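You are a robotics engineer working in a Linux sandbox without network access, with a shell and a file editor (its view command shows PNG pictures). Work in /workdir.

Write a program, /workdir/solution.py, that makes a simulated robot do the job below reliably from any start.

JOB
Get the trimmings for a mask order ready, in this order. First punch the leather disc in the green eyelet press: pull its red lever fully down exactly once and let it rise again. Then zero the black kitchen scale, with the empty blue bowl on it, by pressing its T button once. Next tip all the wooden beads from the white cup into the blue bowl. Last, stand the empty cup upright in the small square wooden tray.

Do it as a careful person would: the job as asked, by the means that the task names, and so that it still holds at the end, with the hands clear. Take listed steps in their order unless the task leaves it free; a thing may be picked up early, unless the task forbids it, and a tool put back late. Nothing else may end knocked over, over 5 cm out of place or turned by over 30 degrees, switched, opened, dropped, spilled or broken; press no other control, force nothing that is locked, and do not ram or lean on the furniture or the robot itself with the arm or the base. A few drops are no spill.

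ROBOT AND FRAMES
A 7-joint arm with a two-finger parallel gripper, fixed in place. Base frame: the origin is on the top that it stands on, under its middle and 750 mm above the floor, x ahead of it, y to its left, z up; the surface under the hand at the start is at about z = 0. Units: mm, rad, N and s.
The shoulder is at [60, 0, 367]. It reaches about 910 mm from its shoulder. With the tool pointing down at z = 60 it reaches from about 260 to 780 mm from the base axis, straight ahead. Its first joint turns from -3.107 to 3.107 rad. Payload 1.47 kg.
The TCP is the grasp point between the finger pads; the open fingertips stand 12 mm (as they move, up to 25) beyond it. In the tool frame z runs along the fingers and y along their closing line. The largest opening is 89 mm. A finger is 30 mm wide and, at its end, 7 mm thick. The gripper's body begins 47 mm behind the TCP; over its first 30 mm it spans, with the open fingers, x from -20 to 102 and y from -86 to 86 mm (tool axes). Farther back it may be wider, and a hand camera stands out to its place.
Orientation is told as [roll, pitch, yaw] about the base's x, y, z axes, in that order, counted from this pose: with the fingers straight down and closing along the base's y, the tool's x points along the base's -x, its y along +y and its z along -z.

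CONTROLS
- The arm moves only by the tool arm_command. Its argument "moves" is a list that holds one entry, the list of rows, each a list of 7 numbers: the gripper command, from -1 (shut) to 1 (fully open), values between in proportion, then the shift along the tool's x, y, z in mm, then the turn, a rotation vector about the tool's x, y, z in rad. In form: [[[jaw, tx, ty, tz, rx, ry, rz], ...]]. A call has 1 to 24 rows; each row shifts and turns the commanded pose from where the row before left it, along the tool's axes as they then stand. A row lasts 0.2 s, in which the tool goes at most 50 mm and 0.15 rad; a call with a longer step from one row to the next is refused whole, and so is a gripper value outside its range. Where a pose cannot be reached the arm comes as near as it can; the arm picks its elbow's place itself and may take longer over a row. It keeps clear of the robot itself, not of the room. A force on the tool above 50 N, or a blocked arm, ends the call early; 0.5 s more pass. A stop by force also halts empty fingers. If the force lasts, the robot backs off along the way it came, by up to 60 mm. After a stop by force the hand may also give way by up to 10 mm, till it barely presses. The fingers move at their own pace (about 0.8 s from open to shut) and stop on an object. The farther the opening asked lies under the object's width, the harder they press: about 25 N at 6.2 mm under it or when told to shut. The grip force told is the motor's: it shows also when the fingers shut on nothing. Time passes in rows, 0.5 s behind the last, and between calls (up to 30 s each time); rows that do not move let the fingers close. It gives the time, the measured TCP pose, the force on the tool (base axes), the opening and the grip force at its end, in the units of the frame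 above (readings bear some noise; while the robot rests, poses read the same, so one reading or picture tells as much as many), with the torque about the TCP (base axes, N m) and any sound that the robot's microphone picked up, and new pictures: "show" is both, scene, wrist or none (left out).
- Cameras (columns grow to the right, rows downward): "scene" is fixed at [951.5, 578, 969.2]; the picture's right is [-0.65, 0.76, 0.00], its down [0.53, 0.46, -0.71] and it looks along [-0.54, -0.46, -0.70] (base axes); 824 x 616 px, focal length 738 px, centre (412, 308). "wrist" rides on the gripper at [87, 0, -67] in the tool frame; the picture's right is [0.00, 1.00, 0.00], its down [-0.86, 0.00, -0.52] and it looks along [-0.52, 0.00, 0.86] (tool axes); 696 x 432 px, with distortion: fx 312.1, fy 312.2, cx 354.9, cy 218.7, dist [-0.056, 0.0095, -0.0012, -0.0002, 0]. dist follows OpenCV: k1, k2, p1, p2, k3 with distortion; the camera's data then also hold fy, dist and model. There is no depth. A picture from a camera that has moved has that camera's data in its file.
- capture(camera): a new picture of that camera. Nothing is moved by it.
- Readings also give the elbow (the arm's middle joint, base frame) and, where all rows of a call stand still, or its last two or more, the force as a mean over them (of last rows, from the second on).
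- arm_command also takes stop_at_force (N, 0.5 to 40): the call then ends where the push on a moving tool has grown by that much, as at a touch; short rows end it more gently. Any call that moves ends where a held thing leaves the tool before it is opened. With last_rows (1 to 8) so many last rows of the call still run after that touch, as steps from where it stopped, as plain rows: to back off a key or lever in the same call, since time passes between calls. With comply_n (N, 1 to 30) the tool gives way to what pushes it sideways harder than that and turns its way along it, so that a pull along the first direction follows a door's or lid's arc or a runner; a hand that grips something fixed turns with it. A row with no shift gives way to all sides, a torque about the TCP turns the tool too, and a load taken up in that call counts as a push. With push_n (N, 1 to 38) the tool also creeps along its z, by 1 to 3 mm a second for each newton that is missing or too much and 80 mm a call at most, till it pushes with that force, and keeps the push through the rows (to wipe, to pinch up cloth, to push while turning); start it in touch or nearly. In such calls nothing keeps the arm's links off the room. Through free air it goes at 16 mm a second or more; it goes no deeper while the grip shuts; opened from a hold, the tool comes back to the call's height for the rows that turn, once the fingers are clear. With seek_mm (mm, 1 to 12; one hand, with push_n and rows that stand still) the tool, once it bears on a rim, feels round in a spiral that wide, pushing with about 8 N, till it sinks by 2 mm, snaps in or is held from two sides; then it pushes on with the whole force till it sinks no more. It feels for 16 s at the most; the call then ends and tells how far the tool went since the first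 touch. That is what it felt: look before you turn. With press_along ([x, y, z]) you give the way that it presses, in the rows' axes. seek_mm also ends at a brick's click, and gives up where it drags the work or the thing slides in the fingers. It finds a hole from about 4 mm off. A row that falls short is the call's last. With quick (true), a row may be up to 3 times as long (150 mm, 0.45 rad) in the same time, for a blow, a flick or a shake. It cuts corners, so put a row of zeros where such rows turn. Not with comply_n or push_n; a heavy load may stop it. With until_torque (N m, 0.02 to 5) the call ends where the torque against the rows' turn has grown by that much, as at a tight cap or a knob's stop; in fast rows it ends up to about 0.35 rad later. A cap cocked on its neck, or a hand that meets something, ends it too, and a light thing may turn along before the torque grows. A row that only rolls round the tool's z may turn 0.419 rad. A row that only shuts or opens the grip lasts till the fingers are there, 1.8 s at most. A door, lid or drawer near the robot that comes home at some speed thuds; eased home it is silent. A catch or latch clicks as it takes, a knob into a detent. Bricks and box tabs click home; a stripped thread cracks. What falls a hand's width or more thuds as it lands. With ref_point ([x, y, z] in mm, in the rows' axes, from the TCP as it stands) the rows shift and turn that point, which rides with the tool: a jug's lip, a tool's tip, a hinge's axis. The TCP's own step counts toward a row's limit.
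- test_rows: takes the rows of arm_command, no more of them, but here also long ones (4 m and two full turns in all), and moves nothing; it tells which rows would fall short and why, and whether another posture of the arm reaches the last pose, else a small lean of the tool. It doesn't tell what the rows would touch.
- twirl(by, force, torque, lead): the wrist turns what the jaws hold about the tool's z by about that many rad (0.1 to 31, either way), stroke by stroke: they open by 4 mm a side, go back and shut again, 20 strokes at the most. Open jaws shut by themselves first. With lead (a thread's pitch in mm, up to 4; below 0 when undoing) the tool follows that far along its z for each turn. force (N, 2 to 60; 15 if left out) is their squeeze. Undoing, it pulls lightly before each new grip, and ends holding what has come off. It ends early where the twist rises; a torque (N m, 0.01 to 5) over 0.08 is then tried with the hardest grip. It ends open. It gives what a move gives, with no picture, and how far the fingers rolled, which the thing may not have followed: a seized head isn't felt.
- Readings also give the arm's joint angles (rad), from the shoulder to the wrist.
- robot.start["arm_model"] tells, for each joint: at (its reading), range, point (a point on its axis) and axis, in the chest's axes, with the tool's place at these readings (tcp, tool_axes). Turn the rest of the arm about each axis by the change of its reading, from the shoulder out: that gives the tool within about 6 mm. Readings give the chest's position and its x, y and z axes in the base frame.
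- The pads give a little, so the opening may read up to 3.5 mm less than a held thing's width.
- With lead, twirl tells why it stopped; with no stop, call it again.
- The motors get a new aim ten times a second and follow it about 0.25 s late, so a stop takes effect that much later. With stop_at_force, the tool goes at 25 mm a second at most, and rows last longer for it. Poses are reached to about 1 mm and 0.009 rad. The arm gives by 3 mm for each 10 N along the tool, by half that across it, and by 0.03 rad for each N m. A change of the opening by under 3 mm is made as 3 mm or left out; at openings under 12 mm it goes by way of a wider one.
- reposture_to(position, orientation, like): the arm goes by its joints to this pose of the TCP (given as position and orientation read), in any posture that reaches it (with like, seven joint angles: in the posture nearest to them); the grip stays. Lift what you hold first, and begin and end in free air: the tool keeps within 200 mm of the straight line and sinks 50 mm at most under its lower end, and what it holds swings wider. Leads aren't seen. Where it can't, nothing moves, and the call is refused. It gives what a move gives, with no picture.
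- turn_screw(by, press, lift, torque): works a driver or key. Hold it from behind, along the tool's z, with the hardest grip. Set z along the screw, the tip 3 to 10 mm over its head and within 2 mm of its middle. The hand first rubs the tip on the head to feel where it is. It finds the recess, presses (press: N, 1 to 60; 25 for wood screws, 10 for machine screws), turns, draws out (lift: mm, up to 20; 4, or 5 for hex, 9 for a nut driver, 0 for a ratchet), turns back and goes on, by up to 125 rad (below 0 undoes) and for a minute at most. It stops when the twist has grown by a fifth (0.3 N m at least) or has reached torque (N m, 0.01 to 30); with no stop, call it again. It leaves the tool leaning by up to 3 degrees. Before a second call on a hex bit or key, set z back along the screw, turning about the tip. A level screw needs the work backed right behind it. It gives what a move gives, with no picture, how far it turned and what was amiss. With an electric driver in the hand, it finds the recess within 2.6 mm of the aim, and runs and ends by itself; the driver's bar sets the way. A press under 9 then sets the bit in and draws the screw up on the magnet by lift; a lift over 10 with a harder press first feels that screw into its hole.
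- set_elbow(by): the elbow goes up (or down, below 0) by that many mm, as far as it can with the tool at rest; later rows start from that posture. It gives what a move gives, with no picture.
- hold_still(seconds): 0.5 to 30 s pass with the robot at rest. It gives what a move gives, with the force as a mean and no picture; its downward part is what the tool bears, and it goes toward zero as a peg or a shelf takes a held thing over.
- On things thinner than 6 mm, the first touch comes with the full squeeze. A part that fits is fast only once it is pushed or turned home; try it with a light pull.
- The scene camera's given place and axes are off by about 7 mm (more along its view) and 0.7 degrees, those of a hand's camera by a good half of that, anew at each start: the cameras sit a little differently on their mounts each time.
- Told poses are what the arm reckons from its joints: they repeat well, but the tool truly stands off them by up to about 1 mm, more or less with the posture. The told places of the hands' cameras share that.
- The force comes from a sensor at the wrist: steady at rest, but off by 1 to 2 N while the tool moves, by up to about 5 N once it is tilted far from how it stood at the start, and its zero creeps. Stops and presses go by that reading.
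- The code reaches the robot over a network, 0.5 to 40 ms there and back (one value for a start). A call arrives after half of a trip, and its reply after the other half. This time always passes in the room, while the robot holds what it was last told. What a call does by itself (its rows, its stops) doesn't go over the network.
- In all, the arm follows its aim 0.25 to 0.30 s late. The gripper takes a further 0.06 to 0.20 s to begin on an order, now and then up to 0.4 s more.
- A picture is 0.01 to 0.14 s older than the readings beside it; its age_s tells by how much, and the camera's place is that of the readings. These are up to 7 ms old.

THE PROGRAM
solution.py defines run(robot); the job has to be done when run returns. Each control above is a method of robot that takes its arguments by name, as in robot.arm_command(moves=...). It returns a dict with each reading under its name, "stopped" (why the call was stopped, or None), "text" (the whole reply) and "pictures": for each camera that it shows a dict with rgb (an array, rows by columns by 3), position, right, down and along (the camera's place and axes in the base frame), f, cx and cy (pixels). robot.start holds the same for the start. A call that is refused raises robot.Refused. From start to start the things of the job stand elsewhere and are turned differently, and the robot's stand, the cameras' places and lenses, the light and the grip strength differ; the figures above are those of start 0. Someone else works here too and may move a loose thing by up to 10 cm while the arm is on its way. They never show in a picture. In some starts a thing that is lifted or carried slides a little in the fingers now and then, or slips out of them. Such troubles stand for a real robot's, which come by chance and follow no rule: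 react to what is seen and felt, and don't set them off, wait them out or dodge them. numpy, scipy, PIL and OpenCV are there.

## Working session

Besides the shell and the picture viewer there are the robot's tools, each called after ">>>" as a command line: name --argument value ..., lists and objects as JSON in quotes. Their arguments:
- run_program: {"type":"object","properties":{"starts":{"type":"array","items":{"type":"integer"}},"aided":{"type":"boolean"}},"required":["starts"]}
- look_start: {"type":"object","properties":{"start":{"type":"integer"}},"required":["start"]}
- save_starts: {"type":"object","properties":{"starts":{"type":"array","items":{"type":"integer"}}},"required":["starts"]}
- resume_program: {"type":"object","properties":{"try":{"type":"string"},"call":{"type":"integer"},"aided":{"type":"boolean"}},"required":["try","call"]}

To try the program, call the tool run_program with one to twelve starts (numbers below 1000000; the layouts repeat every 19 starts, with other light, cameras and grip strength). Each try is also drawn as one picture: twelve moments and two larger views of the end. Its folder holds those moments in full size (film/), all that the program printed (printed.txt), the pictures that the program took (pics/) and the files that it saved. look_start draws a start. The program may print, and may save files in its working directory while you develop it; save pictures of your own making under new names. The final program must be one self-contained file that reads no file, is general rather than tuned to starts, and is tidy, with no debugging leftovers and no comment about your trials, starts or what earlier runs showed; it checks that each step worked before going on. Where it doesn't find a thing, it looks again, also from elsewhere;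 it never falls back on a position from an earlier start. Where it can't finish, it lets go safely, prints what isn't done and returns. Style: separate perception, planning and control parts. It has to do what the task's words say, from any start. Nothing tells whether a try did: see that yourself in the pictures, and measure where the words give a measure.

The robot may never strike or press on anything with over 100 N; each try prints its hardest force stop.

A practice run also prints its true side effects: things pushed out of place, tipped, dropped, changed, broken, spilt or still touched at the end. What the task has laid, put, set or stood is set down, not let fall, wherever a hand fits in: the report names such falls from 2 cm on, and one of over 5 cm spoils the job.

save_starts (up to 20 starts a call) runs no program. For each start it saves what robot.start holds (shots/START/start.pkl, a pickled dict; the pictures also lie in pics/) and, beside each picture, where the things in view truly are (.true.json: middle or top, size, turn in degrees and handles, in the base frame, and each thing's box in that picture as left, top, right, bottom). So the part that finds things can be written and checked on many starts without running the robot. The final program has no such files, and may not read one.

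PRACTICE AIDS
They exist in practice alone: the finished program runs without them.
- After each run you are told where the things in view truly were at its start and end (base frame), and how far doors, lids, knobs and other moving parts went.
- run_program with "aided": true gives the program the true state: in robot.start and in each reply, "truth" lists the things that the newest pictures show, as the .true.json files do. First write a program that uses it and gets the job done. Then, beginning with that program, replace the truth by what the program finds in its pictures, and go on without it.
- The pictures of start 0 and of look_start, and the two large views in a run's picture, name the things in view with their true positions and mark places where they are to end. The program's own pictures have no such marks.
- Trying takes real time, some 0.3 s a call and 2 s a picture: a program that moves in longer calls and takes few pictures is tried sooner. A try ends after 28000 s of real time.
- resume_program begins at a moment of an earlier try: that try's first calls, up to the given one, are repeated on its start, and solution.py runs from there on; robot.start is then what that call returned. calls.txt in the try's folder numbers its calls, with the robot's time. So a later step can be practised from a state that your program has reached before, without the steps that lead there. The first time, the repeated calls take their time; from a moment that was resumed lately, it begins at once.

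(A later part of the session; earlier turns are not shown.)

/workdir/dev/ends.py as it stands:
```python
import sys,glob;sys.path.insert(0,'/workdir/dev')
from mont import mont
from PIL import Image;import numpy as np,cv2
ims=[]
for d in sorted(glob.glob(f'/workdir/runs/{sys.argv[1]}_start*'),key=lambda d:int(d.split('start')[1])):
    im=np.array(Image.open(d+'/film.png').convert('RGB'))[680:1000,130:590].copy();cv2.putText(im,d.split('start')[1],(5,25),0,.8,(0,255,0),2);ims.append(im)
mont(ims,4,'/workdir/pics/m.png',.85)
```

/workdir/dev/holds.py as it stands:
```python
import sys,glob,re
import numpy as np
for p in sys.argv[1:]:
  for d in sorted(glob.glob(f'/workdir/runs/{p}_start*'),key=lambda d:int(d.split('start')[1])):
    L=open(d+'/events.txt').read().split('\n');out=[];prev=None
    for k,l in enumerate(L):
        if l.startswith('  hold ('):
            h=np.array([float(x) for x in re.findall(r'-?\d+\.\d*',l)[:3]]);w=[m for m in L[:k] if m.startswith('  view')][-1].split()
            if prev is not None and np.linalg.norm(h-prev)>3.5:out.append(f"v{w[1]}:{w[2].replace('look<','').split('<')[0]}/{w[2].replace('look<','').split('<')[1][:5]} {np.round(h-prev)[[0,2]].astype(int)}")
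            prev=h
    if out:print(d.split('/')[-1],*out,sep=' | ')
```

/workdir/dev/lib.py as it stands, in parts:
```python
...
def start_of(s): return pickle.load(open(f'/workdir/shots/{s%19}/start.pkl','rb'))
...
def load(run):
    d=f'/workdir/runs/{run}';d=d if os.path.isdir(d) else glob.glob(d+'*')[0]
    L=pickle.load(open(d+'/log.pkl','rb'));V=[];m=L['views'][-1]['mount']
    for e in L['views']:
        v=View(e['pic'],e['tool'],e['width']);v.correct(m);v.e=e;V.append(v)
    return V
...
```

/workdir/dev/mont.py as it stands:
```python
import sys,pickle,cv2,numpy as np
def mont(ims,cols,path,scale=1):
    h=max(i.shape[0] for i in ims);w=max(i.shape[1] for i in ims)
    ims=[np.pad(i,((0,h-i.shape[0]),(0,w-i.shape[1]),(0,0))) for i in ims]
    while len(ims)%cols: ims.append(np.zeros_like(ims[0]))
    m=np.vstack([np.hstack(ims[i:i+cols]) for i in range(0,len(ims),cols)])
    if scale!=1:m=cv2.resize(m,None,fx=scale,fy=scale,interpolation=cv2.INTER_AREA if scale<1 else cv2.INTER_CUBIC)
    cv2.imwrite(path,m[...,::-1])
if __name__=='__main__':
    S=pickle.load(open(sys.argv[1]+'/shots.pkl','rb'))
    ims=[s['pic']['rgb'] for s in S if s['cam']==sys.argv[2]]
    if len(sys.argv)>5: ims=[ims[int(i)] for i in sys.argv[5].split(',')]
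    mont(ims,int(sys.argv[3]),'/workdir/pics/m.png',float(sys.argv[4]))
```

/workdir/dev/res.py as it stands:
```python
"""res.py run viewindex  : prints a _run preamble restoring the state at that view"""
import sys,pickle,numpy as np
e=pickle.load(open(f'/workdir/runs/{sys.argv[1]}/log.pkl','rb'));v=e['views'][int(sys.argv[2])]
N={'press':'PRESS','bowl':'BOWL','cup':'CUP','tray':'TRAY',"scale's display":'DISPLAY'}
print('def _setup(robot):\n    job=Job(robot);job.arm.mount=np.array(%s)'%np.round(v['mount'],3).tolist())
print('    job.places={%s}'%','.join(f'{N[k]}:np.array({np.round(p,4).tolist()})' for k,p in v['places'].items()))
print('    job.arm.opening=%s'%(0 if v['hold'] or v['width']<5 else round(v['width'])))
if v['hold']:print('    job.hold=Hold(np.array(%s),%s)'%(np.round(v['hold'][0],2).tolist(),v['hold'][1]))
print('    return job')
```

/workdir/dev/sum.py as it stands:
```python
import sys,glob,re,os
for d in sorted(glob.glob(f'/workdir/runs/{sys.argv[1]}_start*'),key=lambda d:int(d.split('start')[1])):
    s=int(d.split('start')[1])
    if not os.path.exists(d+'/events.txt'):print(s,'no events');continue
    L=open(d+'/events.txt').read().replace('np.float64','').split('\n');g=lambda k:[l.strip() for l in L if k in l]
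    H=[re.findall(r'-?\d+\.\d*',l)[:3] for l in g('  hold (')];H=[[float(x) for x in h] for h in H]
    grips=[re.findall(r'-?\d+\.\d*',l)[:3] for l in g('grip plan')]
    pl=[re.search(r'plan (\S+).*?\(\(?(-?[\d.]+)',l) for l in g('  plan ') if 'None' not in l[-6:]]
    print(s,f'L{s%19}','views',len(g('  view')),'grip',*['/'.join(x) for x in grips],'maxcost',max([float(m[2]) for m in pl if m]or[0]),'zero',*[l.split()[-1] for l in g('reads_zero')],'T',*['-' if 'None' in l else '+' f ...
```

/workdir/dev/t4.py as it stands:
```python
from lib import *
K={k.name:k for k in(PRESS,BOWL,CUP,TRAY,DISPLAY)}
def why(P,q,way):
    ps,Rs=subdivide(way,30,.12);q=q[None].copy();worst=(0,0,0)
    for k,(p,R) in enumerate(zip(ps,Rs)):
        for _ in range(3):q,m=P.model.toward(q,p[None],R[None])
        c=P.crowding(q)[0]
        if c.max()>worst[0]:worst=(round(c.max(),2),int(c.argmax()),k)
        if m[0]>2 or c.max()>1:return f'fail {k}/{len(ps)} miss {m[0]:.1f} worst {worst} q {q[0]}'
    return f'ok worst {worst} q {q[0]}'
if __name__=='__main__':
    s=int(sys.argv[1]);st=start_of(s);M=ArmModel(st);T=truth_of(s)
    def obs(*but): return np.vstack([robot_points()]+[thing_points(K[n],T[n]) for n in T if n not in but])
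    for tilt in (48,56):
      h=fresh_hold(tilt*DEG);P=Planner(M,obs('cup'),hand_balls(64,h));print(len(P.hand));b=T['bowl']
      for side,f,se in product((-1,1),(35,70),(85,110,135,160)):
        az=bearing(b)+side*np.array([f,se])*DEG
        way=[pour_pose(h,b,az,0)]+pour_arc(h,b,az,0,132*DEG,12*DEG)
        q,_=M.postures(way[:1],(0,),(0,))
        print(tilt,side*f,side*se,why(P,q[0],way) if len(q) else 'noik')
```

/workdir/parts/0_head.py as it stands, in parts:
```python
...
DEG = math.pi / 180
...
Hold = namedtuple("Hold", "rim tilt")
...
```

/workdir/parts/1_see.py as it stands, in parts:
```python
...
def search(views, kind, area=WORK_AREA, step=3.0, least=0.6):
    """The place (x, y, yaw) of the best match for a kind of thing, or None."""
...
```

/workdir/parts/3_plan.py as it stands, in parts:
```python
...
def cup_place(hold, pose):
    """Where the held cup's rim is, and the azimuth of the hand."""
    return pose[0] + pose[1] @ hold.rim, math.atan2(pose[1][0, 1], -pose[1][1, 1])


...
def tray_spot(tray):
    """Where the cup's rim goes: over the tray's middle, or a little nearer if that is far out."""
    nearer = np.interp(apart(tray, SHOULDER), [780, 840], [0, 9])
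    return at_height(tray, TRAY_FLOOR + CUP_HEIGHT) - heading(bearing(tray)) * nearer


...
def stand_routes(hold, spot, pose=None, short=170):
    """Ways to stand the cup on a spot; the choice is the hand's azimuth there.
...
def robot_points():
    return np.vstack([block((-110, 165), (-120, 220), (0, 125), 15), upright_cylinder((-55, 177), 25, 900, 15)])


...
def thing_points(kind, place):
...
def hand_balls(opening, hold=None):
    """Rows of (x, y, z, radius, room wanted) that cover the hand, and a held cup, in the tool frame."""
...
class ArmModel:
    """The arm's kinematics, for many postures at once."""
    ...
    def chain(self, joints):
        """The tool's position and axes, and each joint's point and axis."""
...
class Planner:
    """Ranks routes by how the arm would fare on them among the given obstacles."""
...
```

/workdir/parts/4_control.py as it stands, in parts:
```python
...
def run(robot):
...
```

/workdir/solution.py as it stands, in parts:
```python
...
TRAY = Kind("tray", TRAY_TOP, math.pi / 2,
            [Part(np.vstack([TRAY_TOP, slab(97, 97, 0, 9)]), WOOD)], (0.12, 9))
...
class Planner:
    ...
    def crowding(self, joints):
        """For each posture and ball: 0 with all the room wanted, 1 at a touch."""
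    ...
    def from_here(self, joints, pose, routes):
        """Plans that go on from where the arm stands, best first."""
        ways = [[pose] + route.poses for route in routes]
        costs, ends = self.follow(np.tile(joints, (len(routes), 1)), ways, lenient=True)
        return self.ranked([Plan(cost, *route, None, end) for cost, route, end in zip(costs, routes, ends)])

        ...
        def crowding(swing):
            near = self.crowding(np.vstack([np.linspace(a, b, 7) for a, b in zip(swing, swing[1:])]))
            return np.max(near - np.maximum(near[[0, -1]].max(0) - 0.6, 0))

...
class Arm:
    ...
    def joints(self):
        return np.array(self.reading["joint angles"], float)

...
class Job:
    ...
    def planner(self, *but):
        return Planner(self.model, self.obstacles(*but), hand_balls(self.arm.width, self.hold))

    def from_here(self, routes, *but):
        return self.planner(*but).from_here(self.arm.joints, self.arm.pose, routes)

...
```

>>> run_program --starts '[512,513,514,515,516,517,518,520,526,530,531,532]'

```text
start 512: the program ran to its end; ended at 182 s after 103 calls; force stops 0; side effects: none; picture: runs/035_start512/film.png
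truly, at the start (base frame, mm): press lever middle [386.0, 392.0, 224.0], turned to -0.0 degrees (shut 0.0, open 65.0); kitchen scale tare button middle [771.0, 127.0, 19.0], slid to -0.0 (shut 0.0, open 2.0); bead cup middle [276.0, 307.0, 30.0], turned 55.0 degrees; sorting bowl middle [659.0, 161.0, 41.0], turned 45.0 degrees; wooden tray top [630.0, -313.0, 4.0], turned -101.0 degrees; press ram middle [396.0, 382.0, 109.0], slid to -0.0 (shut 0.0, open 24.0)
truly, at the end (base frame, mm): press lever middle [386.0, 392.0, 224.0], turned to -0.0 degrees (shut 0.0, open 65.0); kitchen scale tare button middle [771.0, 127.0, 19.0], slid to -0.0 (shut 0.0, open 2.0); bead cup middle [627.0, -313.0, 34.0], turned -48.0 degrees; sorting bowl middle [659.0, 161.0, 41.0], turned 45.0 degrees; wooden tray top [630.0, -313.0, 4.0], turned -101.0 degrees
truly, parts that move: press lever turns from 0 (shut) to 65 (open) degrees: -0 at the start, -0 to 65 on the way, -0 at the end; kitchen scale tare button slides from 0 (shut) to 2 (open) mm: -0 at the start, -0 to 1.5 on the way, -0 at the end; press ram slides from 0 (shut) to 24 (open) mm: -0 at the start, -0 to 23.5 on the way, -0 at the end; roll of sticky tape turns from 0 (shut) to 360 (open) degrees: 0 at the start, 0 to 0 on the way, 0 at the end; zero key slides from 0 (shut) to 2 (open) mm: -0 at the start, -0 to -0 on the way, -0 at the end; count key slides from 0 (shut) to 2 (open) mm: -0 at the start, -0 to -0 on the way, -0 at the end

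start 513: the program ran to its end; ended at 183 s after 105 calls; force stops 0; side effects: none; picture: runs/035_start513/film.png
truly, at the start (base frame, mm): press lever middle [386.0, 321.0, 224.0], turned to -0.0 degrees (shut 0.0, open 65.0); kitchen scale tare button middle [771.0, 56.0, 19.0], slid to -0.0 (shut 0.0, open 2.0); bead cup middle [347.0, 195.0, 30.0], turned 11.0 degrees; sorting bowl middle [659.0, 90.0, 41.0], turned 45.0 degrees; wooden tray top [699.0, -192.0, 4.0], turned -32.0 degrees
truly, at the end (base frame, mm): press lever middle [386.0, 321.0, 224.0], turned to -0.0 degrees (shut 0.0, open 65.0); kitchen scale tare button middle [771.0, 56.0, 19.0], slid to -0.0 (shut 0.0, open 2.0); bead cup middle [694.0, -191.0, 34.0], turned -108.0 degrees; sorting bowl middle [659.0, 90.0, 41.0], turned 45.0 degrees; wooden tray top [699.0, -192.0, 4.0], turned -32.0 degrees
truly, parts that move: press lever turns from 0 (shut) to 65 (open) degrees: -0 at the start, -0 to 65 on the way, -0 at the end; kitchen scale tare button slides from 0 (shut) to 2 (open) mm: -0 at the start, -0 to 1.4 on the way, -0 at the end; press ram slides from 0 (shut) to 24 (open) mm: -0 at the start, -0 to 23.5 on the way, -0 at the end; roll of sticky tape turns from 0 (shut) to 360 (open) degrees: 0 at the start, 0 to 0 on the way, 0 at the end; zero key slides from 0 (shut) to 2 (open) mm: -0 at the start, -0 to -0 on the way, -0 at the end; count key slides from 0 (shut) to 2 (open) mm: -0 at the start, -0 to -0 on the way, -0 at the end

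start 514: the program ran to its end; ended at 197 s after 115 calls; force stops 0; side effects: none; picture: runs/035_start514/film.png
truly, at the start (base frame, mm): press lever middle [500.0, 254.0, 224.0], turned to -0.0 degrees (shut 0.0, open 65.0); kitchen scale tare button middle [585.0, -206.0, 19.0], slid to -0.0 (shut 0.0, open 2.0); bead cup middle [376.0, 144.0, 30.0], turned 159.0 degrees; sorting bowl middle [530.0, -102.0, 41.0], turned 0.0 degrees; wooden tray top [618.0, -364.0, 4.0], turned -114.0 degrees
truly, at the end (base frame, mm): press lever middle [500.0, 254.0, 224.0], turned to -0.0 degrees (shut 0.0, open 65.0); kitchen scale tare button middle [585.0, -206.0, 19.0], slid to -0.0 (shut 0.0, open 2.0); bead cup middle [616.0, -366.0, 34.0], turned 80.0 degrees; sorting bowl middle [530.0, -102.0, 41.0], turned 0.0 degrees; wooden tray top [618.0, -364.0, 4.0], turned -114.0 degrees
truly, parts that move: press lever turns from 0 (shut) to 65 (open) degrees: -0 at the start, -0 to 65 on the way, -0 at the end; kitchen scale tare button slides from 0 (shut) to 2 (open) mm: -0 at the start, -0 to 1.4 on the way, -0 at the end; press ram slides from 0 (shut) to 24 (open) mm: -0 at the start, -0 to 23.5 on the way, -0 at the end; roll of sticky tape turns from 0 (shut) to 360 (open) degrees: 0 at the start, 0 to 0 on the way, 0 at the end; zero key slides from 0 (shut) to 2 (open) mm: -0 at the start, -0 to -0 on the way, -0 at the end; count key slides from 0 (shut) to 2 (open) mm: -0 at the start, -0 to -0 on the way, -0 at the end

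start 515: the program ran to its end; ended at 220 s after 124 calls; force stops 0; side effects: none; picture: runs/035_start515/film.png
truly, at the start (base frame, mm): press lever middle [386.0, 392.0, 224.0], turned to -0.0 degrees (shut 0.0, open 65.0); kitchen scale tare button middle [771.0, 127.0, 19.0], slid to -0.0 (shut 0.0, open 2.0); bead cup middle [350.0, 227.0, 30.0], turned -84.0 degrees; sorting bowl middle [659.0, 161.0, 41.0], turned 45.0 degrees; wooden tray top [827.0, -40.0, 4.0], turned 46.0 degrees
truly, at the end (base frame, mm): press lever middle [386.0, 392.0, 224.0], turned to -0.0 degrees (shut 0.0, open 65.0); kitchen scale tare button middle [771.0, 127.0, 19.0], slid to -0.0 (shut 0.0, open 2.0); bead cup middle [828.0, -42.0, 34.0], turned 165.0 degrees; sorting bowl middle [667.0, 156.0, 41.0], turned 46.0 degrees; wooden tray top [827.0, -40.0, 4.0], turned 46.0 degrees
truly, parts that move: press lever turns from 0 (shut) to 65 (open) degrees: -0 at the start, -0 to 65 on the way, -0 at the end; kitchen scale tare button slides from 0 (shut) to 2 (open) mm: -0 at the start, -0 to 1.4 on the way, -0 at the end; press ram slides from 0 (shut) to 24 (open) mm: -0 at the start, -0 to 23.5 on the way, -0 at the end; roll of sticky tape turns from 0 (shut) to 360 (open) degrees: 0 at the start, 0 to 0 on the way, 0 at the end; zero key slides from 0 (shut) to 2 (open) mm: -0 at the start, -0 to -0 on the way, -0 at the end; count key slides from 0 (shut) to 2 (open) mm: -0 at the start, -0 to -0 on the way, -0 at the end

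start 516: the program ran to its end; ended at 279 s after 162 calls; force stops 0; side effects: none; picture: runs/035_start516/film.png
truly, at the start (base frame, mm): press lever middle [500.0, 254.0, 224.0], turned to -0.0 degrees (shut 0.0, open 65.0); kitchen scale tare button middle [585.0, -206.0, 19.0], slid to -0.0 (shut 0.0, open 2.0); bead cup middle [551.0, 107.0, 30.0], turned -65.0 degrees; sorting bowl middle [530.0, -102.0, 41.0], turned 0.0 degrees; wooden tray top [610.0, -428.0, 4.0], turned 152.0 degrees
truly, at the end (base frame, mm): press lever middle [500.0, 254.0, 224.0], turned to -0.0 degrees (shut 0.0, open 65.0); kitchen scale tare button middle [585.0, -206.0, 19.0], slid to -0.0 (shut 0.0, open 2.0); bead cup middle [610.0, -423.0, 34.0], turned -108.0 degrees; sorting bowl middle [530.0, -102.0, 41.0], turned 0.0 degrees; wooden tray top [609.0, -427.0, 4.0], turned 152.0 degrees
truly, parts that move: press lever turns from 0 (shut) to 65 (open) degrees: -0 at the start, -0 to 65 on the way, -0 at the end; kitchen scale tare button slides from 0 (shut) to 2 (open) mm: -0 at the start, -0 to 1.6 on the way, -0 at the end; press ram slides from 0 (shut) to 24 (open) mm: -0 at the start, -0 to 23.5 on the way, -0 at the end; roll of sticky tape turns from 0 (shut) to 360 (open) degrees: 0 at the start, 0 to 0 on the way, 0 at the end; zero key slides from 0 (shut) to 2 (open) mm: -0 at the start, -0 to -0 on the way, -0 at the end; count key slides from 0 (shut) to 2 (open) mm: -0 at the start, -0 to -0 on the way, -0 at the end
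Trying again: stopped in row 8: the held thing left the tool; the commanded pose is now the measured one.

start 517: the program ran to its end; ended at 191 s after 104 calls; force stops 0; side effects: none; picture: runs/035_start517/film.png
truly, at the start (base frame, mm): press lever middle [421.0, 357.0, 224.0], turned to -0.0 degrees (shut 0.0, open 65.0); kitchen scale tare button middle [807.0, 91.0, 19.0], slid to -0.0 (shut 0.0, open 2.0); bead cup middle [535.0, 210.0, 30.0], turned -175.0 degrees; sorting bowl middle [694.0, 126.0, 41.0], turned 45.0 degrees; wooden tray top [795.0, -316.0, 4.0], turned 62.0 degrees
truly, at the end (base frame, mm): press lever middle [421.0, 357.0, 224.0], turned to -0.0 degrees (shut 0.0, open 65.0); kitchen scale tare button middle [807.0, 91.0, 19.0], slid to -0.0 (shut 0.0, open 2.0); bead cup middle [789.0, -315.0, 34.0], turned 87.0 degrees; sorting bowl middle [694.0, 126.0, 41.0], turned 45.0 degrees; wooden tray top [795.0, -316.0, 4.0], turned 62.0 degrees
truly, parts that move: press lever turns from 0 (shut) to 65 (open) degrees: -0 at the start, -0 to 65 on the way, -0 at the end; kitchen scale tare button slides from 0 (shut) to 2 (open) mm: -0 at the start, -0 to 1.3 on the way, -0 at the end; press ram slides from 0 (shut) to 24 (open) mm: -0 at the start, -0 to 23.5 on the way, -0 at the end; roll of sticky tape turns from 0 (shut) to 360 (open) degrees: 0 at the start, 0 to 0 on the way, 0 at the end; zero key slides from 0 (shut) to 2 (open) mm: -0 at the start, -0 to -0 on the way, -0 at the end; count key slides from 0 (shut) to 2 (open) mm: -0 at the start, -0 to -0 on the way, -0 at the end

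start 518: the program ran to its end; ended at 193 s after 104 calls; force stops 0; side effects: none; picture: runs/035_start518/film.png
truly, at the start (base frame, mm): press lever middle [386.0, 392.0, 224.0], turned to -0.0 degrees (shut 0.0, open 65.0); kitchen scale tare button middle [771.0, 126.0, 19.0], slid to -0.0 (shut 0.0, open 2.0); bead cup middle [373.0, 242.0, 30.0], turned -121.0 degrees; sorting bowl middle [659.0, 161.0, 41.0], turned 45.0 degrees; wooden tray top [839.0, 13.0, 4.0], turned 85.0 degrees
truly, at the end (base frame, mm): press lever middle [386.0, 392.0, 224.0], turned to -0.0 degrees (shut 0.0, open 65.0); kitchen scale tare button middle [771.0, 126.0, 19.0], slid to -0.0 (shut 0.0, open 2.0); bead cup middle [840.0, 14.0, 34.0], turned 84.0 degrees; sorting bowl middle [659.0, 161.0, 41.0], turned 45.0 degrees; wooden tray top [840.0, 13.0, 4.0], turned 85.0 degrees
truly, parts that move: press lever turns from 0 (shut) to 65 (open) degrees: -0 at the start, -0 to 65 on the way, -0 at the end; kitchen scale tare button slides from 0 (shut) to 2 (open) mm: -0 at the start, -0 to 1.4 on the way, -0 at the end; press ram slides from 0 (shut) to 24 (open) mm: -0 at the start, -0 to 23.5 on the way, -0 at the end; roll of sticky tape turns from 0 (shut) to 360 (open) degrees: 0 at the start, 0 to 0 on the way, 0 at the end; zero key slides from 0 (shut) to 2 (open) mm: -0 at the start, -0 to -0 on the way, -0 at the end; count key slides from 0 (shut) to 2 (open) mm: -0 at the start, -0 to -0 on the way, -0 at the end

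start 520: the program ran to its end; ended at 192 s after 107 calls; force stops 0; side effects: none; picture: runs/035_start520/film.png
truly, at the start (base frame, mm): press lever middle [386.0, 392.0, 224.0], turned to -0.0 degrees (shut 0.0, open 65.0); kitchen scale tare button middle [771.0, 126.0, 19.0], slid to -0.0 (shut 0.0, open 2.0); bead cup middle [238.0, 269.0, 30.0], turned 163.0 degrees; sorting bowl middle [659.0, 161.0, 41.0], turned 45.0 degrees; wooden tray top [612.0, -225.0, 4.0], turned -58.0 degrees
truly, at the end (base frame, mm): press lever middle [386.0, 392.0, 224.0], turned to -0.0 degrees (shut 0.0, open 65.0); kitchen scale tare button middle [771.0, 126.0, 19.0], slid to -0.0 (shut 0.0, open 2.0); bead cup middle [613.0, -225.0, 34.0], turned 51.0 degrees; sorting bowl middle [659.0, 161.0, 41.0], turned 45.0 degrees; wooden tray top [612.0, -225.0, 4.0], turned -58.0 degrees
truly, parts that move: press lever turns from 0 (shut) to 65 (open) degrees: -0 at the start, -0 to 65 on the way, -0 at the end; kitchen scale tare button slides from 0 (shut) to 2 (open) mm: -0 at the start, -0 to 1.4 on the way, -0 at the end; press ram slides from 0 (shut) to 24 (open) mm: -0 at the start, -0 to 23.5 on the way, -0 at the end; roll of sticky tape turns from 0 (shut) to 360 (open) degrees: 0 at the start, 0 to 0 on the way, 0 at the end; zero key slides from 0 (shut) to 2 (open) mm: -0 at the start, -0 to -0 on the way, -0 at the end; count key slides from 0 (shut) to 2 (open) mm: -0 at the start, -0 to -0 on the way, -0 at the end

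start 526: the program ran to its end; ended at 195 s after 112 calls; force stops 0; side effects: none; picture: runs/035_start526/film.png
truly, at the start (base frame, mm): press lever middle [500.0, 254.0, 224.0], turned to -0.0 degrees (shut 0.0, open 65.0); kitchen scale tare button middle [585.0, -206.0, 19.0], slid to -0.0 (shut 0.0, open 2.0); bead cup middle [419.0, 196.0, 30.0], turned -52.0 degrees; sorting bowl middle [530.0, -102.0, 41.0], turned 0.0 degrees; wooden tray top [620.0, -317.0, 4.0], turned -43.0 degrees; press ram middle [500.0, 240.0, 109.0], slid to -0.0 (shut 0.0, open 24.0)
truly, at the end (base frame, mm): press lever middle [500.0, 254.0, 224.0], turned to -0.0 degrees (shut 0.0, open 65.0); kitchen scale tare button middle [585.0, -206.0, 19.0], slid to -0.0 (shut 0.0, open 2.0); bead cup middle [621.0, -316.0, 34.0], turned -111.0 degrees; sorting bowl middle [530.0, -102.0, 41.0], turned 0.0 degrees; wooden tray top [620.0, -317.0, 4.0], turned -43.0 degrees
truly, parts that move: press lever turns from 0 (shut) to 65 (open) degrees: -0 at the start, -0 to 65 on the way, -0 at the end; kitchen scale tare button slides from 0 (shut) to 2 (open) mm: -0 at the start, -0 to 1.6 on the way, -0 at the end; press ram slides from 0 (shut) to 24 (open) mm: -0 at the start, -0 to 23.5 on the way, -0 at the end; roll of sticky tape turns from 0 (shut) to 360 (open) degrees: 0 at the start, 0 to 0 on the way, 0 at the end; zero key slides from 0 (shut) to 2 (open) mm: -0 at the start, -0 to -0 on the way, -0 at the end; count key slides from 0 (shut) to 2 (open) mm: -0 at the start, -0 to -0 on the way, -0 at the end

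start 530: the program ran to its end; ended at 196 s after 113 calls; force stops 0; side effects: none; picture: runs/035_start530/film.png
truly, at the start (base frame, mm): press lever middle [500.0, 254.0, 224.0], turned to -0.0 degrees (shut 0.0, open 65.0); kitchen scale tare button middle [585.0, -206.0, 19.0], slid to -0.0 (shut 0.0, open 2.0); bead cup middle [421.0, 280.0, 30.0], turned 90.0 degrees; sorting bowl middle [530.0, -102.0, 41.0], turned 0.0 degrees; wooden tray top [385.0, -400.0, 4.0], turned 171.0 degrees
truly, at the end (base frame, mm): press lever middle [500.0, 254.0, 224.0], turned to -0.0 degrees (shut 0.0, open 65.0); kitchen scale tare button middle [585.0, -206.0, 19.0], slid to -0.0 (shut 0.0, open 2.0); bead cup middle [387.0, -395.0, 34.0], turned -12.0 degrees; sorting bowl middle [530.0, -102.0, 41.0], turned 0.0 degrees; wooden tray top [385.0, -400.0, 4.0], turned 171.0 degrees
truly, parts that move: press lever turns from 0 (shut) to 65 (open) degrees: -0 at the start, -0 to 65 on the way, -0 at the end; kitchen scale tare button slides from 0 (shut) to 2 (open) mm: -0 at the start, -0 to 1.5 on the way, -0 at the end; press ram slides from 0 (shut) to 24 (open) mm: -0 at the start, -0 to 23.5 on the way, -0 at the end; roll of sticky tape turns from 0 (shut) to 360 (open) degrees: 0 at the start, 0 to 0 on the way, 0 at the end; zero key slides from 0 (shut) to 2 (open) mm: -0 at the start, -0 to -0 on the way, -0 at the end; count key slides from 0 (shut) to 2 (open) mm: -0 at the start, -0 to -0 on the way, -0 at the end

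start 531: the program ran to its end; ended at 194 s after 105 calls; force stops 0; side effects: none; picture: runs/035_start531/film.png
truly, at the start (base frame, mm): press lever middle [386.0, 392.0, 224.0], turned to -0.0 degrees (shut 0.0, open 65.0); kitchen scale tare button middle [771.0, 126.0, 19.0], slid to -0.0 (shut 0.0, open 2.0); bead cup middle [276.0, 307.0, 30.0], turned 55.0 degrees; sorting bowl middle [659.0, 161.0, 41.0], turned 45.0 degrees; wooden tray top [630.0, -313.0, 4.0], turned -101.0 degrees
truly, at the end (base frame, mm): press lever middle [386.0, 392.0, 224.0], turned to -0.0 degrees (shut 0.0, open 65.0); kitchen scale tare button middle [771.0, 126.0, 19.0], slid to -0.0 (shut 0.0, open 2.0); bead cup middle [628.0, -314.0, 34.0], turned -49.0 degrees; sorting bowl middle [659.0, 161.0, 41.0], turned 45.0 degrees; wooden tray top [630.0, -313.0, 4.0], turned -101.0 degrees
truly, parts that move: press lever turns from 0 (shut) to 65 (open) degrees: -0 at the start, -0 to 65 on the way, -0 at the end; kitchen scale tare button slides from 0 (shut) to 2 (open) mm: -0 at the start, -0 to 1.6 on the way, -0 at the end; press ram slides from 0 (shut) to 24 (open) mm: -0 at the start, -0 to 23.5 on the way, -0 at the end; roll of sticky tape turns from 0 (shut) to 360 (open) degrees: 0 at the start, 0 to 0 on the way, 0 at the end; zero key slides from 0 (shut) to 2 (open) mm: -0 at the start, -0 to -0 on the way, -0 at the end; count key slides from 0 (shut) to 2 (open) mm: -0 at the start, -0 to -0 on the way, -0 at the end

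start 532: the program ran to its end; ended at 186 s after 105 calls; force stops 0; side effects: none; picture: runs/035_start532/film.png
truly, at the start (base frame, mm): press lever middle [386.0, 321.0, 224.0], turned to -0.0 degrees (shut 0.0, open 65.0); kitchen scale tare button middle [771.0, 56.0, 19.0], slid to -0.0 (shut 0.0, open 2.0); bead cup middle [347.0, 195.0, 30.0], turned 11.0 degrees; sorting bowl middle [659.0, 90.0, 41.0], turned 45.0 degrees; wooden tray top [699.0, -192.0, 4.0], turned -32.0 degrees
truly, at the end (base frame, mm): press lever middle [386.0, 321.0, 224.0], turned to -0.0 degrees (shut 0.0, open 65.0); kitchen scale tare button middle [771.0, 56.0, 19.0], slid to -0.0 (shut 0.0, open 2.0); bead cup middle [699.0, -196.0, 34.0], turned -49.0 degrees; sorting bowl middle [659.0, 90.0, 41.0], turned 45.0 degrees; wooden tray top [699.0, -193.0, 4.0], turned -32.0 degrees
truly, parts that move: press lever turns from 0 (shut) to 65 (open) degrees: -0 at the start, -0 to 65 on the way, -0 at the end; kitchen scale tare button slides from 0 (shut) to 2 (open) mm: -0 at the start, -0 to 1.5 on the way, -0 at the end; press ram slides from 0 (shut) to 24 (open) mm: -0 at the start, -0 to 23.5 on the way, -0 at the end; roll of sticky tape turns from 0 (shut) to 360 (open) degrees: 0 at the start, 0 to 0 on the way, 0 at the end; zero key slides from 0 (shut) to 2 (open) mm: -0 at the start, -0 to -0 on the way, -0 at the end; count key slides from 0 (shut) to 2 (open) mm: -0 at the start, -0 to -0 on the way, -0 at the end
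```

```bash
cd /workdir && python3 dev/sum.py 035; python3 dev/holds.py 035; sed 's/np.float64//g' runs/035_start516/events.txt | sed -n '/grip plan/,$p' | grep -vE 'repost|look_around' | sed 's/<with_cup.*_beads//; s/<with_cup<stand_cup//; s/ q \[[^]]*\]//' | cut -c1-190 | head -75; python3 dev/ends.py 035
```

```text
512 L18 views 28 grip 0.5/150./56. maxcost 2.43 zero True T + + beads F nohold 0 last [0.2, 0.43, 27.61]
513 L0 views 28 grip 0.53/120./56. maxcost 1.87 zero True T + + beads F nohold 0 last [7.07, -0.94, 35.3]
514 L1 views 29 grip 0.49/120./56. maxcost 0.82 zero True T + + beads F F nohold 0 last [1.2, -1.22, 27.22]
515 L2 views 33 grip 0.47/165./56. maxcost 0.82 zero True T + + + + beads F nohold 0 last [7.4, -0.62, 31.39]
516 L3 views 42 grip 0.48/135./56. 0.27/-150./48. maxcost 0.88 zero True T + + beads F F nohold 0 last [9.96, -0.49, 34.57] SETBACK stopped in row 8: the held thing left the tool; the commanded pose is now the measured one e commanded pose is now the measured one
517 L4 views 28 grip 0.52/105./56. maxcost 0.88 zero True T + + beads F nohold 0 last [1.62, -0.02, 26.33]
518 L5 views 28 grip 0.49/150./56. maxcost 2.65 zero True T + + beads F nohold 0 last [11.37, -0.67, 36.47]
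520 L7 views 28 grip 1.09/165./56. maxcost 1.05 zero True T + + beads F nohold 0 last [3.5, -0.66, 27.42]
526 L13 views 28 grip 0.47/75./48. maxcost 3.73 zero True T + + beads F nohold 0 last [1.48, -0.03, 30.39]
530 L17 views 28 grip 1.1/0./48. maxcost 2.4 zero True T + + beads F nohold 1 last [14.2, -0.73, 32.09]
531 L18 views 28 grip 0.5/150./56. maxcost 2.45 zero True T + + beads F nohold 0 last [3.03, 0.26, 27.27]
532 L0 views 28 grip 0.53/120./56. maxcost 3.14 zero True T + + beads F nohold 0 last [12.17, -0.81, 34.25]
035_start513 | v23:stand/with_ [3 5]
035_start515 | v28:stand/with_ [2 3]
035_start516 | v37:stand/with_ [3 2] | v39:set_down/stand [4 3]
035_start518 | v19:tip/aim_a [4 4] | v22:tip/empty [4 2] | v24:set_down/stand [3 2]
035_start526 | v17:check_grip/appro [0 4]
035_start530 | v17:check_grip/appro [3 2] | v23:stand/with_ [2 5]
035_start532 | v22:tip/empty [3 4] | v23:stand/with_ [4 4]
  grip plan ((0.48), array([135.,  56.,   0.]), array([-1.11,  0.76,  1.5 ,  1.43,  0.18,  1.99, -1.8 ]), array([-0.6 ,  1.49,  0.93,  1.17, -0.3 ,  1.52, -2.2 ])) 16.1
  plan from_here<from_here<rise<take_cup<pour 3 of 3 ((0.15), (0.0), None, array([-0.58, -0.17, -0.19,  1.83,  0.44,  1.34, -1.34]))
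  move go<rise<take_cup<pour t 125.6 p [ 454.4 -252.8  499.1] F [-0.4, 0.0, 0.5] w 0.0   
  move go<enter<take_cup<pour t 134.3 p [551.5 105.2 102.4] F [0.5, -0.1, 0.3] w 81.3   
  view 13 look<look<close_on_cup<take_cup<pour
  note cup [552.79 106.64  -0.  ]
  move go<close_on_cup<take_cup<pour t 135.5 p [553.9 104.9  77.7] F [0.4, -0.1, 0.4] w 81.3   
  view 14 look<look<close_on_cup<take_cup<pour
  note cup [552.95 106.53  -0.  ]
  move go<close_on_cup<take_cup<pour t 136.5 p [553.4 105.2  77.6] F [0.2, 0.0, 0.2] w 81.3   
  move touch<close_on_cup<take_cup<pour t 139.0 p [553.9 104.6  32.8] F [0.3, -0.1, 0.4] w 81.3 {'stop_at_force': 8}  
  view 15 look<close_on_cup<take_cup<pour
  hold (array([ 2.18, -0.9 , 27.36]), (56.0))
  plan from_here<from_here<approach_bowl<pour 18 of 54 ((0.88), array([72.53, 77.53]), None, array([ 0.03,  0.9 ,  0.24,  1.73, -1.19,  1.7 , -0.41]))
  move go<approach_bowl<pour t 143.3 p [552.6 104.3 153.4] F [-0.1, 0.5, -0.7] w 61.9   
  view 16 look<look<check_grip<approach_bowl<pour
  hold (array([ 0.79, -0.82, 27.69]), (56.0))
  move go<approach_bowl<pour t 146.7 p [ 513.8 -146.4  153.9] F [0.2, -0.2, -0.2] w 61.9   
  view 17 look<look<check_grip<approach_bowl<pour
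  hold (array([ 1.  , -1.07, 27.41]), (56.0))
  move go<aim_at_bowl<approach_bowl<pour t 147.5 p [ 514.6 -145.1  143.3] F [-0.1, -0.3, 0.0] w 61.9   
  move go<tip<aim_at_bowl<approach_bowl<pour t 151.2 p [ 515.5 -158.6  147.5] F [-0.1, 0.3, -0.2] w 61.9   
  view 18 look<look<tip<aim_at_bowl<approach_bowl<pour
  hold (array([ 1.62, -0.73, 28.07]), (56.0))
  note bowl [ 531.13 -102.6     0.  ]
  move go<tip<aim_at_bowl<approach_bowl<pour t 153.1 p [ 518.  -156.9  114.1] F [0.0, 0.1, -0.3] w 61.9   
  view 19 look<look<tip<aim_at_bowl<approach_bowl<pour
  hold (array([ 1.79, -0.87, 28.5 ]), (56.0))
  note bowl [ 531.07 -101.91    0.  ]
  move go<tip<empty_cup<pour t 160.1 p [ 521.8 -140.1  115.6] F [-0.1, 0.3, 0.7] w 61.5   
  view 20 look<look<tip<empty_cup<pour
  hold (array([ 2.53, -1.06, 30.37]), (56.0))
  move go<tip<empty_cup<pour t 164.7 p [ 525.9 -120.2  126.1] F [-0.1, 0.4, 1.1] w 61.5   
  view 21 look<look<tip<empty_cup<pour
  hold (array([ 2.72, -1.51, 29.1 ]), (56.0))
  move go<tip<empty_cup<pour t 172.9 p [ 516.6 -159.6  147.3] F [-0.2, 0.1, 0.1] w 61.5   
  view 22 look<look<tip<empty_cup<pour
  hold (array([ 2.38, -0.74, 28.78]), (56.0))
  beads False
  move go<pour t 176.8 p [ 516.3 -144.5  142.2] F [0.1, -0.5, 0.2] w 61.5   
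  plan from_here<from_here<carry_to<stand 0 of 72 None
  view 23 look<look<carry_to<stand
  hold (array([ 1.79, -1.08, 28.63]), (56.0))
  beads False
  plan from_gate<carry_to<stand 59 of 87 ((0.33), (22.215106143298947), array([-1.02,  0.29, -0.3 ,  1.46,  1.05,  1.58, -1.78]), array([-0.84,  1.19, -0.07,  1.25,  1.42,  0.98, -2.29]))
  plan from_here<from_here<rise<take_posture<enter<carry_to<stand 3 of 3 ((0.12), (0.0), None, array([-1.86,  0.62,  1.54,  1.65,  0.35,  1.5 , -1.62]))
  move go<rise<take_posture<enter<carry_to<stand t 180.0 p [ 515.8 -143.6  501.3] F [0.3, -0.5, 0.1] w 61.5   
  move go<enter<carry_to<stand t 186.4 p [ 445.6 -487.4  204.9] F [-0.3, -0.1, 1.1] w 0.0  STOP stopped in row 8: the held thing left the tool; the commanded pose is now the measured one 
SETBACK stopped in row 8: the held thing left the tool; the commanded pose is now the measured one
  plan from_here<from_here<rise<let_go 3 of 3 ((0.08), (0.0), None, array([-1.03,  0.3 , -0.28,  1.45,  1.05,  1.59, -1.78]))
  move go<rise<let_go t 190.3 p [ 419.9 -454.1  500.8] F [-0.4, -0.4, 0.8] w 88.7   
  note bowl [ 530.25 -101.74   -0.  ]
  note cup [ 445.56 -511.08   -0.  ]
  note tray [ 610.22 -426.79    1.08]
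  grip plan ((0.27), array([-150.,   48.,    0.]), array([-0.51,  0.47, -0.11,  1.1 , -0.74,  1.89,  1.87]), array([-0.62,  1.39, -0.1 ,  0.81, -0.67,  1.38,  2.24])) 0.5
  move go<enter<take_cup<stand t 248.6 p [ 446.  -510.4  101.7] F [0.0, 0.3, 0.7] w 80.9   
  view 34 look<look<close_on_cup<take_cup<stand
  note cup [ 446.34 -509.66   -0.  ]
  move go<close_on_cup<take_cup<stand t 249.9 p [ 446.9 -509.3   76.9] F [0.0, 0.4, 0.2] w 80.9   
  view 35 look<look<close_on_cup<take_cup<stand
  note cup [ 446.59 -509.65   -0.  ]
  move go<close_on_cup<take_cup<stand t 251.7 p [ 447.  -509.1   75.8] F [0.1, 0.2, 0.9] w 80.9   
  move touch<close_on_cup<take_cup<stand t 254.0 p [ 447.  -509.3   31.3] F [-0.2, 0.1, 0.5] w 80.9 {'stop_at_force': 8}  
  view 36 look<close_on_cup<take_cup<stand
  hold (array([ 1.21,  0.04, 28.46]), (48.0))
  plan from_here<from_here<carry_to<stand 11 of 72 ((0.8), (-112.79993764848663), None, array([-0.37,  1.31, -0.12,  0.97, -0.87,  1.05,  2.09]))
  move go<carry_to<stand t 262.0 p [ 675.2 -268.9  150. ] F [-0.2, 0.1, 0.7] w 61.5   
  view 37 look<look<stand
  hold (array([ 4.07, -0.96, 30.73]), (48.0))
  note tray [ 611.42 -423.28    1.08]
  move go<set_down<stand t 264.4 p [ 612.7 -420.9  102.4] F [-0.1, 0.5, 0.5] w 60.9   
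  view 38 look<look<set_down<stand
  hold (array([ 5.72, -0.71, 31.99]), (48.0))
  move go<set_down<stand t 266.0 p [ 613.2 -418.8   66.9] F [-0.1, 0.1, 0.7] w 59.2   
  view 39 look<look<set_down<stand
```

View /workdir/pics/m.png

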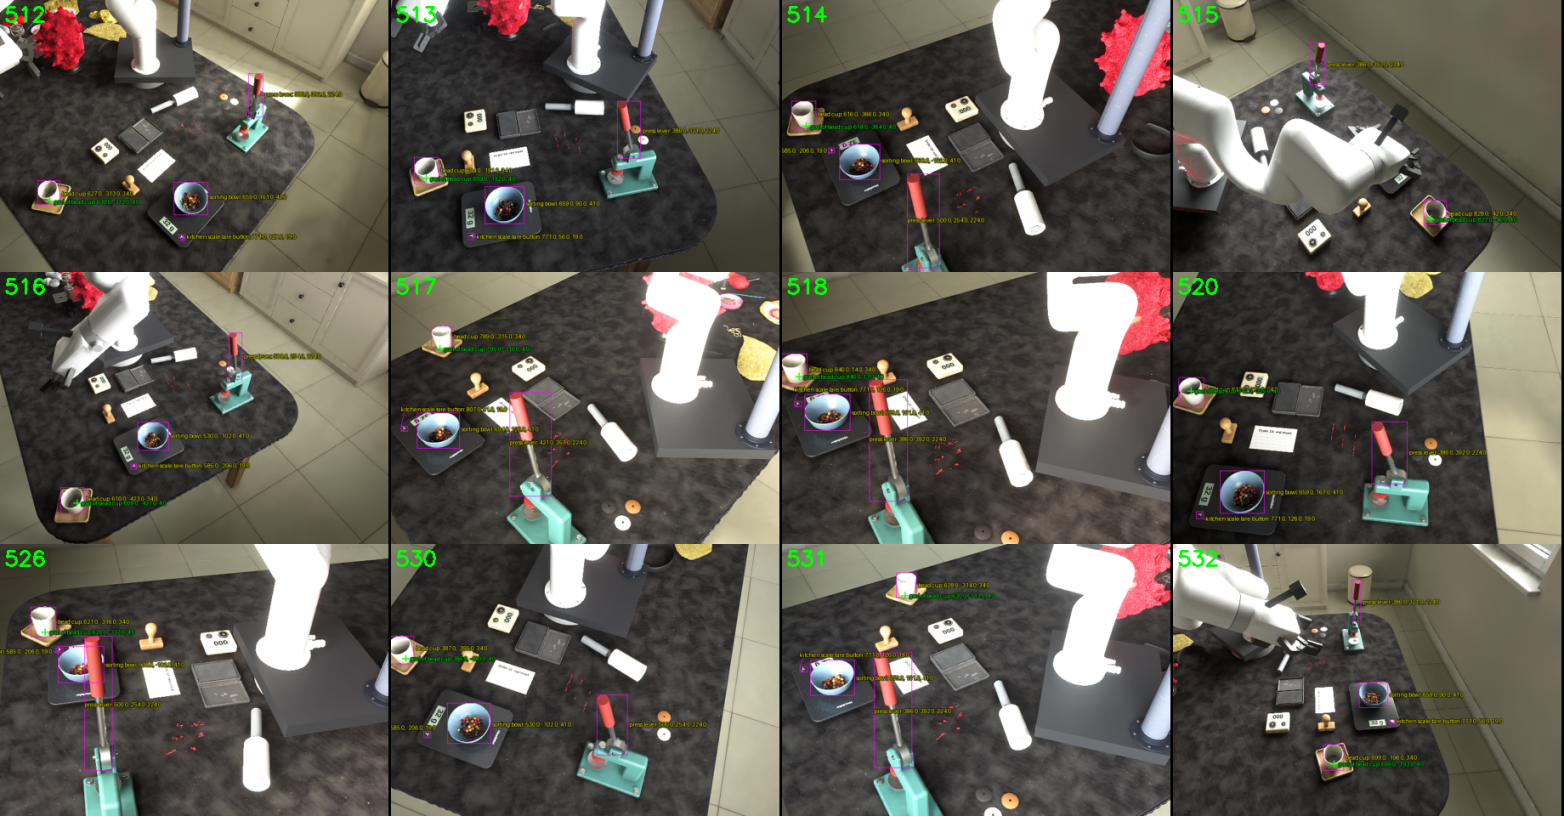

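```bash
cd /workdir/dev && cat > t63.py <<'EOF'
from t4 import *
import re
def state(run):
    L=open(f'/workdir/runs/{run}/events.txt').read().split('\n')
    i=[k for k,l in enumerate(L) if 'from_here<carry_to<stand' in l][0]
    q=np.array([float(x) for x in re.search(r' q \[([^]]*)\]',L[i-1])[1].split()])
    vi=int([l for l in L[:i] if l.startswith('  view')][-1].split()[1])
    e=pickle.load(open(f'/workdir/runs/{run}/log.pkl','rb'));v=e['views'][vi]
    M=ArmModel(start_of(int(run.split('start')[1])));pl=v['places'];h=Hold(*v['hold'])
    obs=np.vstack([robot_points(),e['clutter']]+[thing_points(K[n],p) for n,p in pl.items() if n not in('cup','tray')])
    p,a,_,_=M.chain(q[None]);return M,Planner(M,obs,hand_balls(62,h)),q,(p[0],a[0]),h,pl
if __name__=='__main__':
    M,P,q,pose,h,pl=state(sys.argv[1]);print(q,len(P.hand),cup_place(h,pose)[1]/DEG)
    R=stand_routes(h,tray_spot(pl['tray']),pose)
    for r in R[::3]:print(round(r.choice/DEG),why(P,q,[pose]+r.poses))
EOF
python3 t63.py 035_start516; grep -c 'from_here<carry_to<stand[^ ]* 0 of' ../runs/03[05]*/events.txt ../runs/02[034]*/events.txt | grep -v ':0'
```

```text
[-1.58  1.01  1.02  2.    0.09  0.9  -2.01] 37 72.5582327032729
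-218 fail 6/28 miss 11.3 worst (0, 0, 0) q [-0.84  1.53  0.72  0.31  0.03  1.98 -2.19]
-203 fail 6/28 miss 21.1 worst (0, 0, 0) q [-0.94  1.45  0.87  0.59 -0.12  1.9  -2.16]
-188 fail 6/28 miss 29.2 worst (0, 0, 0) q [-0.87  1.48  0.86  0.51 -0.14  1.96 -2.19]
-173 fail 6/30 miss 9.9 worst (0, 0, 0) q [-0.77  1.5   0.68  0.37  0.02  2.02 -2.26]
-158 fail 7/32 miss 28.2 worst (0, 0, 0) q [-0.75  1.48  0.73  0.41 -0.07  2.06 -2.3 ]
-143 fail 7/34 miss 7.9 worst (0, 0, 0) q [-0.85  1.43  0.87  0.64 -0.18  1.98 -2.26]
-128 fail 8/36 miss 20.5 worst (0, 0, 0) q [-0.73  1.49  0.82  0.43 -0.21  2.12 -2.35]
-113 fail 9/38 miss 22.2 worst (0, 0, 0) q [-0.58  1.58  0.76  0.14 -0.23  2.29 -2.46]
-98 fail 13/38 miss 0.0 worst (np.float64(1.18), 46, 13) q [-1.6   1.43  1.32  2.45  0.44 -0.91 -1.69]
-83 fail 13/36 miss 0.0 worst (np.float64(1.16), 46, 13) q [-1.67  1.43  1.32  2.5   0.44 -0.88 -1.72]
-68 fail 13/34 miss 0.0 worst (np.float64(1.06), 46, 13) q [-1.77  1.41  1.32  2.55  0.45 -0.82 -1.76]
-53 fail 13/32 miss 0.0 worst (np.float64(1.07), 42, 13) q [-1.89  1.37  1.32  2.58  0.47 -0.71 -1.81]
-38 fail 13/30 miss 0.0 worst (np.float64(1.03), 41, 13) q [-2.01  1.29  1.32  2.57  0.5  -0.53 -1.87]
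-23 fail 13/26 miss 0.0 worst (np.float64(1.1), 40, 13) q [-2.11  1.3   1.32  2.51  0.52 -0.53 -1.88]
-8 fail 10/24 miss 0.0 worst (np.float64(1.08), 45, 10) q [-2.1   1.02  1.18  2.33  0.48  0.14 -1.95]
7 fail 10/24 miss 0.0 worst (np.float64(1.08), 45, 10) q [-2.    0.98  1.05  2.09  0.36  0.5  -1.94]
22 fail 12/24 miss 0.0 worst (np.float64(1.05), 45, 12) q [-1.85  1.08  0.92  1.67  0.27  0.8  -1.9 ]
37 fail 15/26 miss 0.1 worst (np.float64(1.2), 46, 15) q [-1.54  1.36  0.83  0.89  0.13  1.32 -1.88]
52 fail 12/26 miss 14.8 worst (np.float64(0.92), 46, 11) q [-1.29  1.5   0.83  0.48  0.03  1.7  -1.97]
67 fail 11/28 miss 24.1 worst (np.float64(0.55), 46, 9) q [-1.13  1.55  0.84  0.34 -0.02  1.86 -2.04]
82 fail 9/28 miss 17.2 worst (np.float64(0.3), 46, 7) q [-1.12  1.49  0.85  0.51 -0.05  1.83 -2.08]
97 fail 8/28 miss 22.8 worst (np.float64(0.15), 46, 6) q [-1.05  1.5   0.85  0.48 -0.07  1.88 -2.1 ]
112 fail 7/28 miss 14.0 worst (np.float64(0.03), 46, 5) q [-1.06  1.45  0.86  0.61 -0.08  1.83 -2.11]
127 fail 6/28 miss 2.4 worst (0, 0, 0) q [-1.01  1.46  0.88  0.6  -0.09  1.83 -2.11]
../runs/030_start506/events.txt:1
../runs/035_start514/events.txt:1
../runs/035_start516/events.txt:1
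../runs/020_start202/events.txt:1
../runs/023_start288/events.txt:1
```

```bash
cd /workdir && grep -n '176.8' runs/035_start516/calls.txt; grep -n '168.8' runs/030_start506/calls.txt; cat parts/*.py dev/wrap.py > solution.py; python3 dev/res.py 035_start516 23 >> solution.py; cat >> solution.py <<'EOF'
def _run(robot):
    job=_setup(robot);arm=job.arm
    job.clutter=_pk.load(open('/workdir/runs/035_start516/log.pkl','rb'))['clutter'] if False else job.clutter
    for k in range(4):
        plans=job.from_here(stand_routes(job.hold,tray_spot(job.places[TRAY]),arm.pose,170),TRAY)
        print(arm.joints,arm.reading['elbow'],arm.pose[0],len(plans),plans and (plans[0].cost,plans[0].choice/DEG),job.planner().crowding(arm.joints[None]).max())
        arm.reading=robot.set_elbow(by=80);print(arm.reading['text'][:200].replace('\n',' '))
EOF
python3 -c "import solution"
```

```text
95:95 176.8 s arm_command
93:93 168.8 s arm_command
```

>>> resume_program --try "035_start516" --call 95 --aided true

```text
start 516: the program ran to its end; ended at 182 s after 4 calls; force stops 0; side effects: bead cup is still touched; picture: runs/036_start516/film.png
truly, at the start (base frame, mm): press lever middle [500.0, 254.0, 224.0], turned to -0.0 degrees (shut 0.0, open 65.0); kitchen scale tare button middle [585.0, -206.0, 19.0], slid to -0.0 (shut 0.0, open 2.0); bead cup middle [551.0, 107.0, 30.0], turned -65.0 degrees; sorting bowl middle [530.0, -102.0, 41.0], turned 0.0 degrees; wooden tray top [610.0, -428.0, 4.0], turned 152.0 degrees
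truly, at the end (base frame, mm): press lever middle [500.0, 254.0, 224.0], turned to -0.0 degrees (shut 0.0, open 65.0); kitchen scale tare button middle [585.0, -206.0, 19.0], slid to -0.0 (shut 0.0, open 2.0); bead cup middle [518.0, -141.0, 141.0], turned -127.0 degrees; sorting bowl middle [530.0, -102.0, 41.0], turned 0.0 degrees; wooden tray top [610.0, -428.0, 4.0], turned 152.0 degrees; kitchen scale middle [530.0, -120.0, 9.0], turned 0.0 degrees; index card middle [340.0, -70.0, 0.0], turned 90.0 degrees; wooden tray middle [610.0, -428.0, 6.0], turned 152.0 degrees; zero key middle [183.0, -185.0, 25.0], slid to -0.0 (shut 0.0, open 2.0); ink pad middle [200.0, -20.0, 8.0], turned 0.0 degrees; row counter middle [160.0, -170.0, 12.0], turned 0.0 degrees; press ram middle [500.0, 240.0, 109.0], slid to -0.0 (shut 0.0, open 24.0); leather disc middle [500.0, 240.0, 75.0], turned 0.0 degrees; count key middle [143.0, -185.0, 25.0], slid to -0.0 (shut 0.0, open 2.0)
truly, parts that move: press lever turns from 0 (shut) to 65 (open) degrees: -0 at the start, -0 to 65 on the way, -0 at the end; kitchen scale tare button slides from 0 (shut) to 2 (open) mm: -0 at the start, -0 to 1.6 on the way, -0 at the end; press ram slides from 0 (shut) to 24 (open) mm: -0 at the start, -0 to 23.5 on the way, -0 at the end; roll of sticky tape turns from 0 (shut) to 360 (open) degrees: 0 at the start, 0 to 0 on the way, 0 at the end; zero key slides from 0 (shut) to 2 (open) mm: -0 at the start, -0 to -0 on the way, -0 at the end; count key slides from 0 (shut) to 2 (open) mm: -0 at the start, -0 to -0 on the way, -0 at the end
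[-1.58  1.01  1.02  2.    0.09  0.9  -2.01] [102.2, -264.0, 499.0] [ 516.  -144.6  142.3] 0 [] 0.0
time_s: 178.7 position: [516.1, -144.8, 142.3] orientation: [0.003, 0.972, -1.871] ft_force: [0.0, -0.3, 0.0] torque: [-0.11, -0.02, 0.06] width: 61.5 grip_force: 26.2 joint angles: [-0.883, 0.634, 0.
[-0.88  0.63  0.24  1.94  0.83  1.18 -2.5 ] [205.9, -158.0, 573.0] [ 516.1 -144.8  142.3] 15 (np.float64(0.15210301001855644), np.float64(22.215105363158926)) 0.0
time_s: 179.8 position: [516.4, -144.5, 142.1] orientation: [0.002, 0.972, -1.873] ft_force: [-0.1, -0.3, 0.0] torque: [-0.11, -0.04, 0.04] width: 61.5 grip_force: 26.8 joint angles: [-0.885, 0.635, 0
[-0.89  0.64  0.24  1.94  0.83  1.18 -2.5 ] [205.9, -158.0, 573.0] [ 516.4 -144.5  142.1] 15 (np.float64(0.1530088296219444), np.float64(22.215105363158926)) 0.0
time_s: 181.0 position: [516.4, -144.5, 142.2] orientation: [0.002, 0.972, -1.873] ft_force: [-0.1, -0.3, 0.0] torque: [-0.11, -0.04, 0.04] width: 61.5 grip_force: 26.5 joint angles: [-0.885, 0.635, 0
[-0.89  0.64  0.24  1.94  0.83  1.18 -2.5 ] [205.9, -158.0, 573.0] [ 516.4 -144.5  142.2] 15 (np.float64(0.15305967698320336), np.float64(22.215105363158926)) 0.0
time_s: 182.2 position: [516.4, -144.5, 142.1] orientation: [0.002, 0.972, -1.873] ft_force: [0.1, -0.3, 0.0] torque: [-0.1, -0.02, 0.06] width: 61.5 grip_force: 25.8 joint angles: [-0.885, 0.635, 0.2
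```

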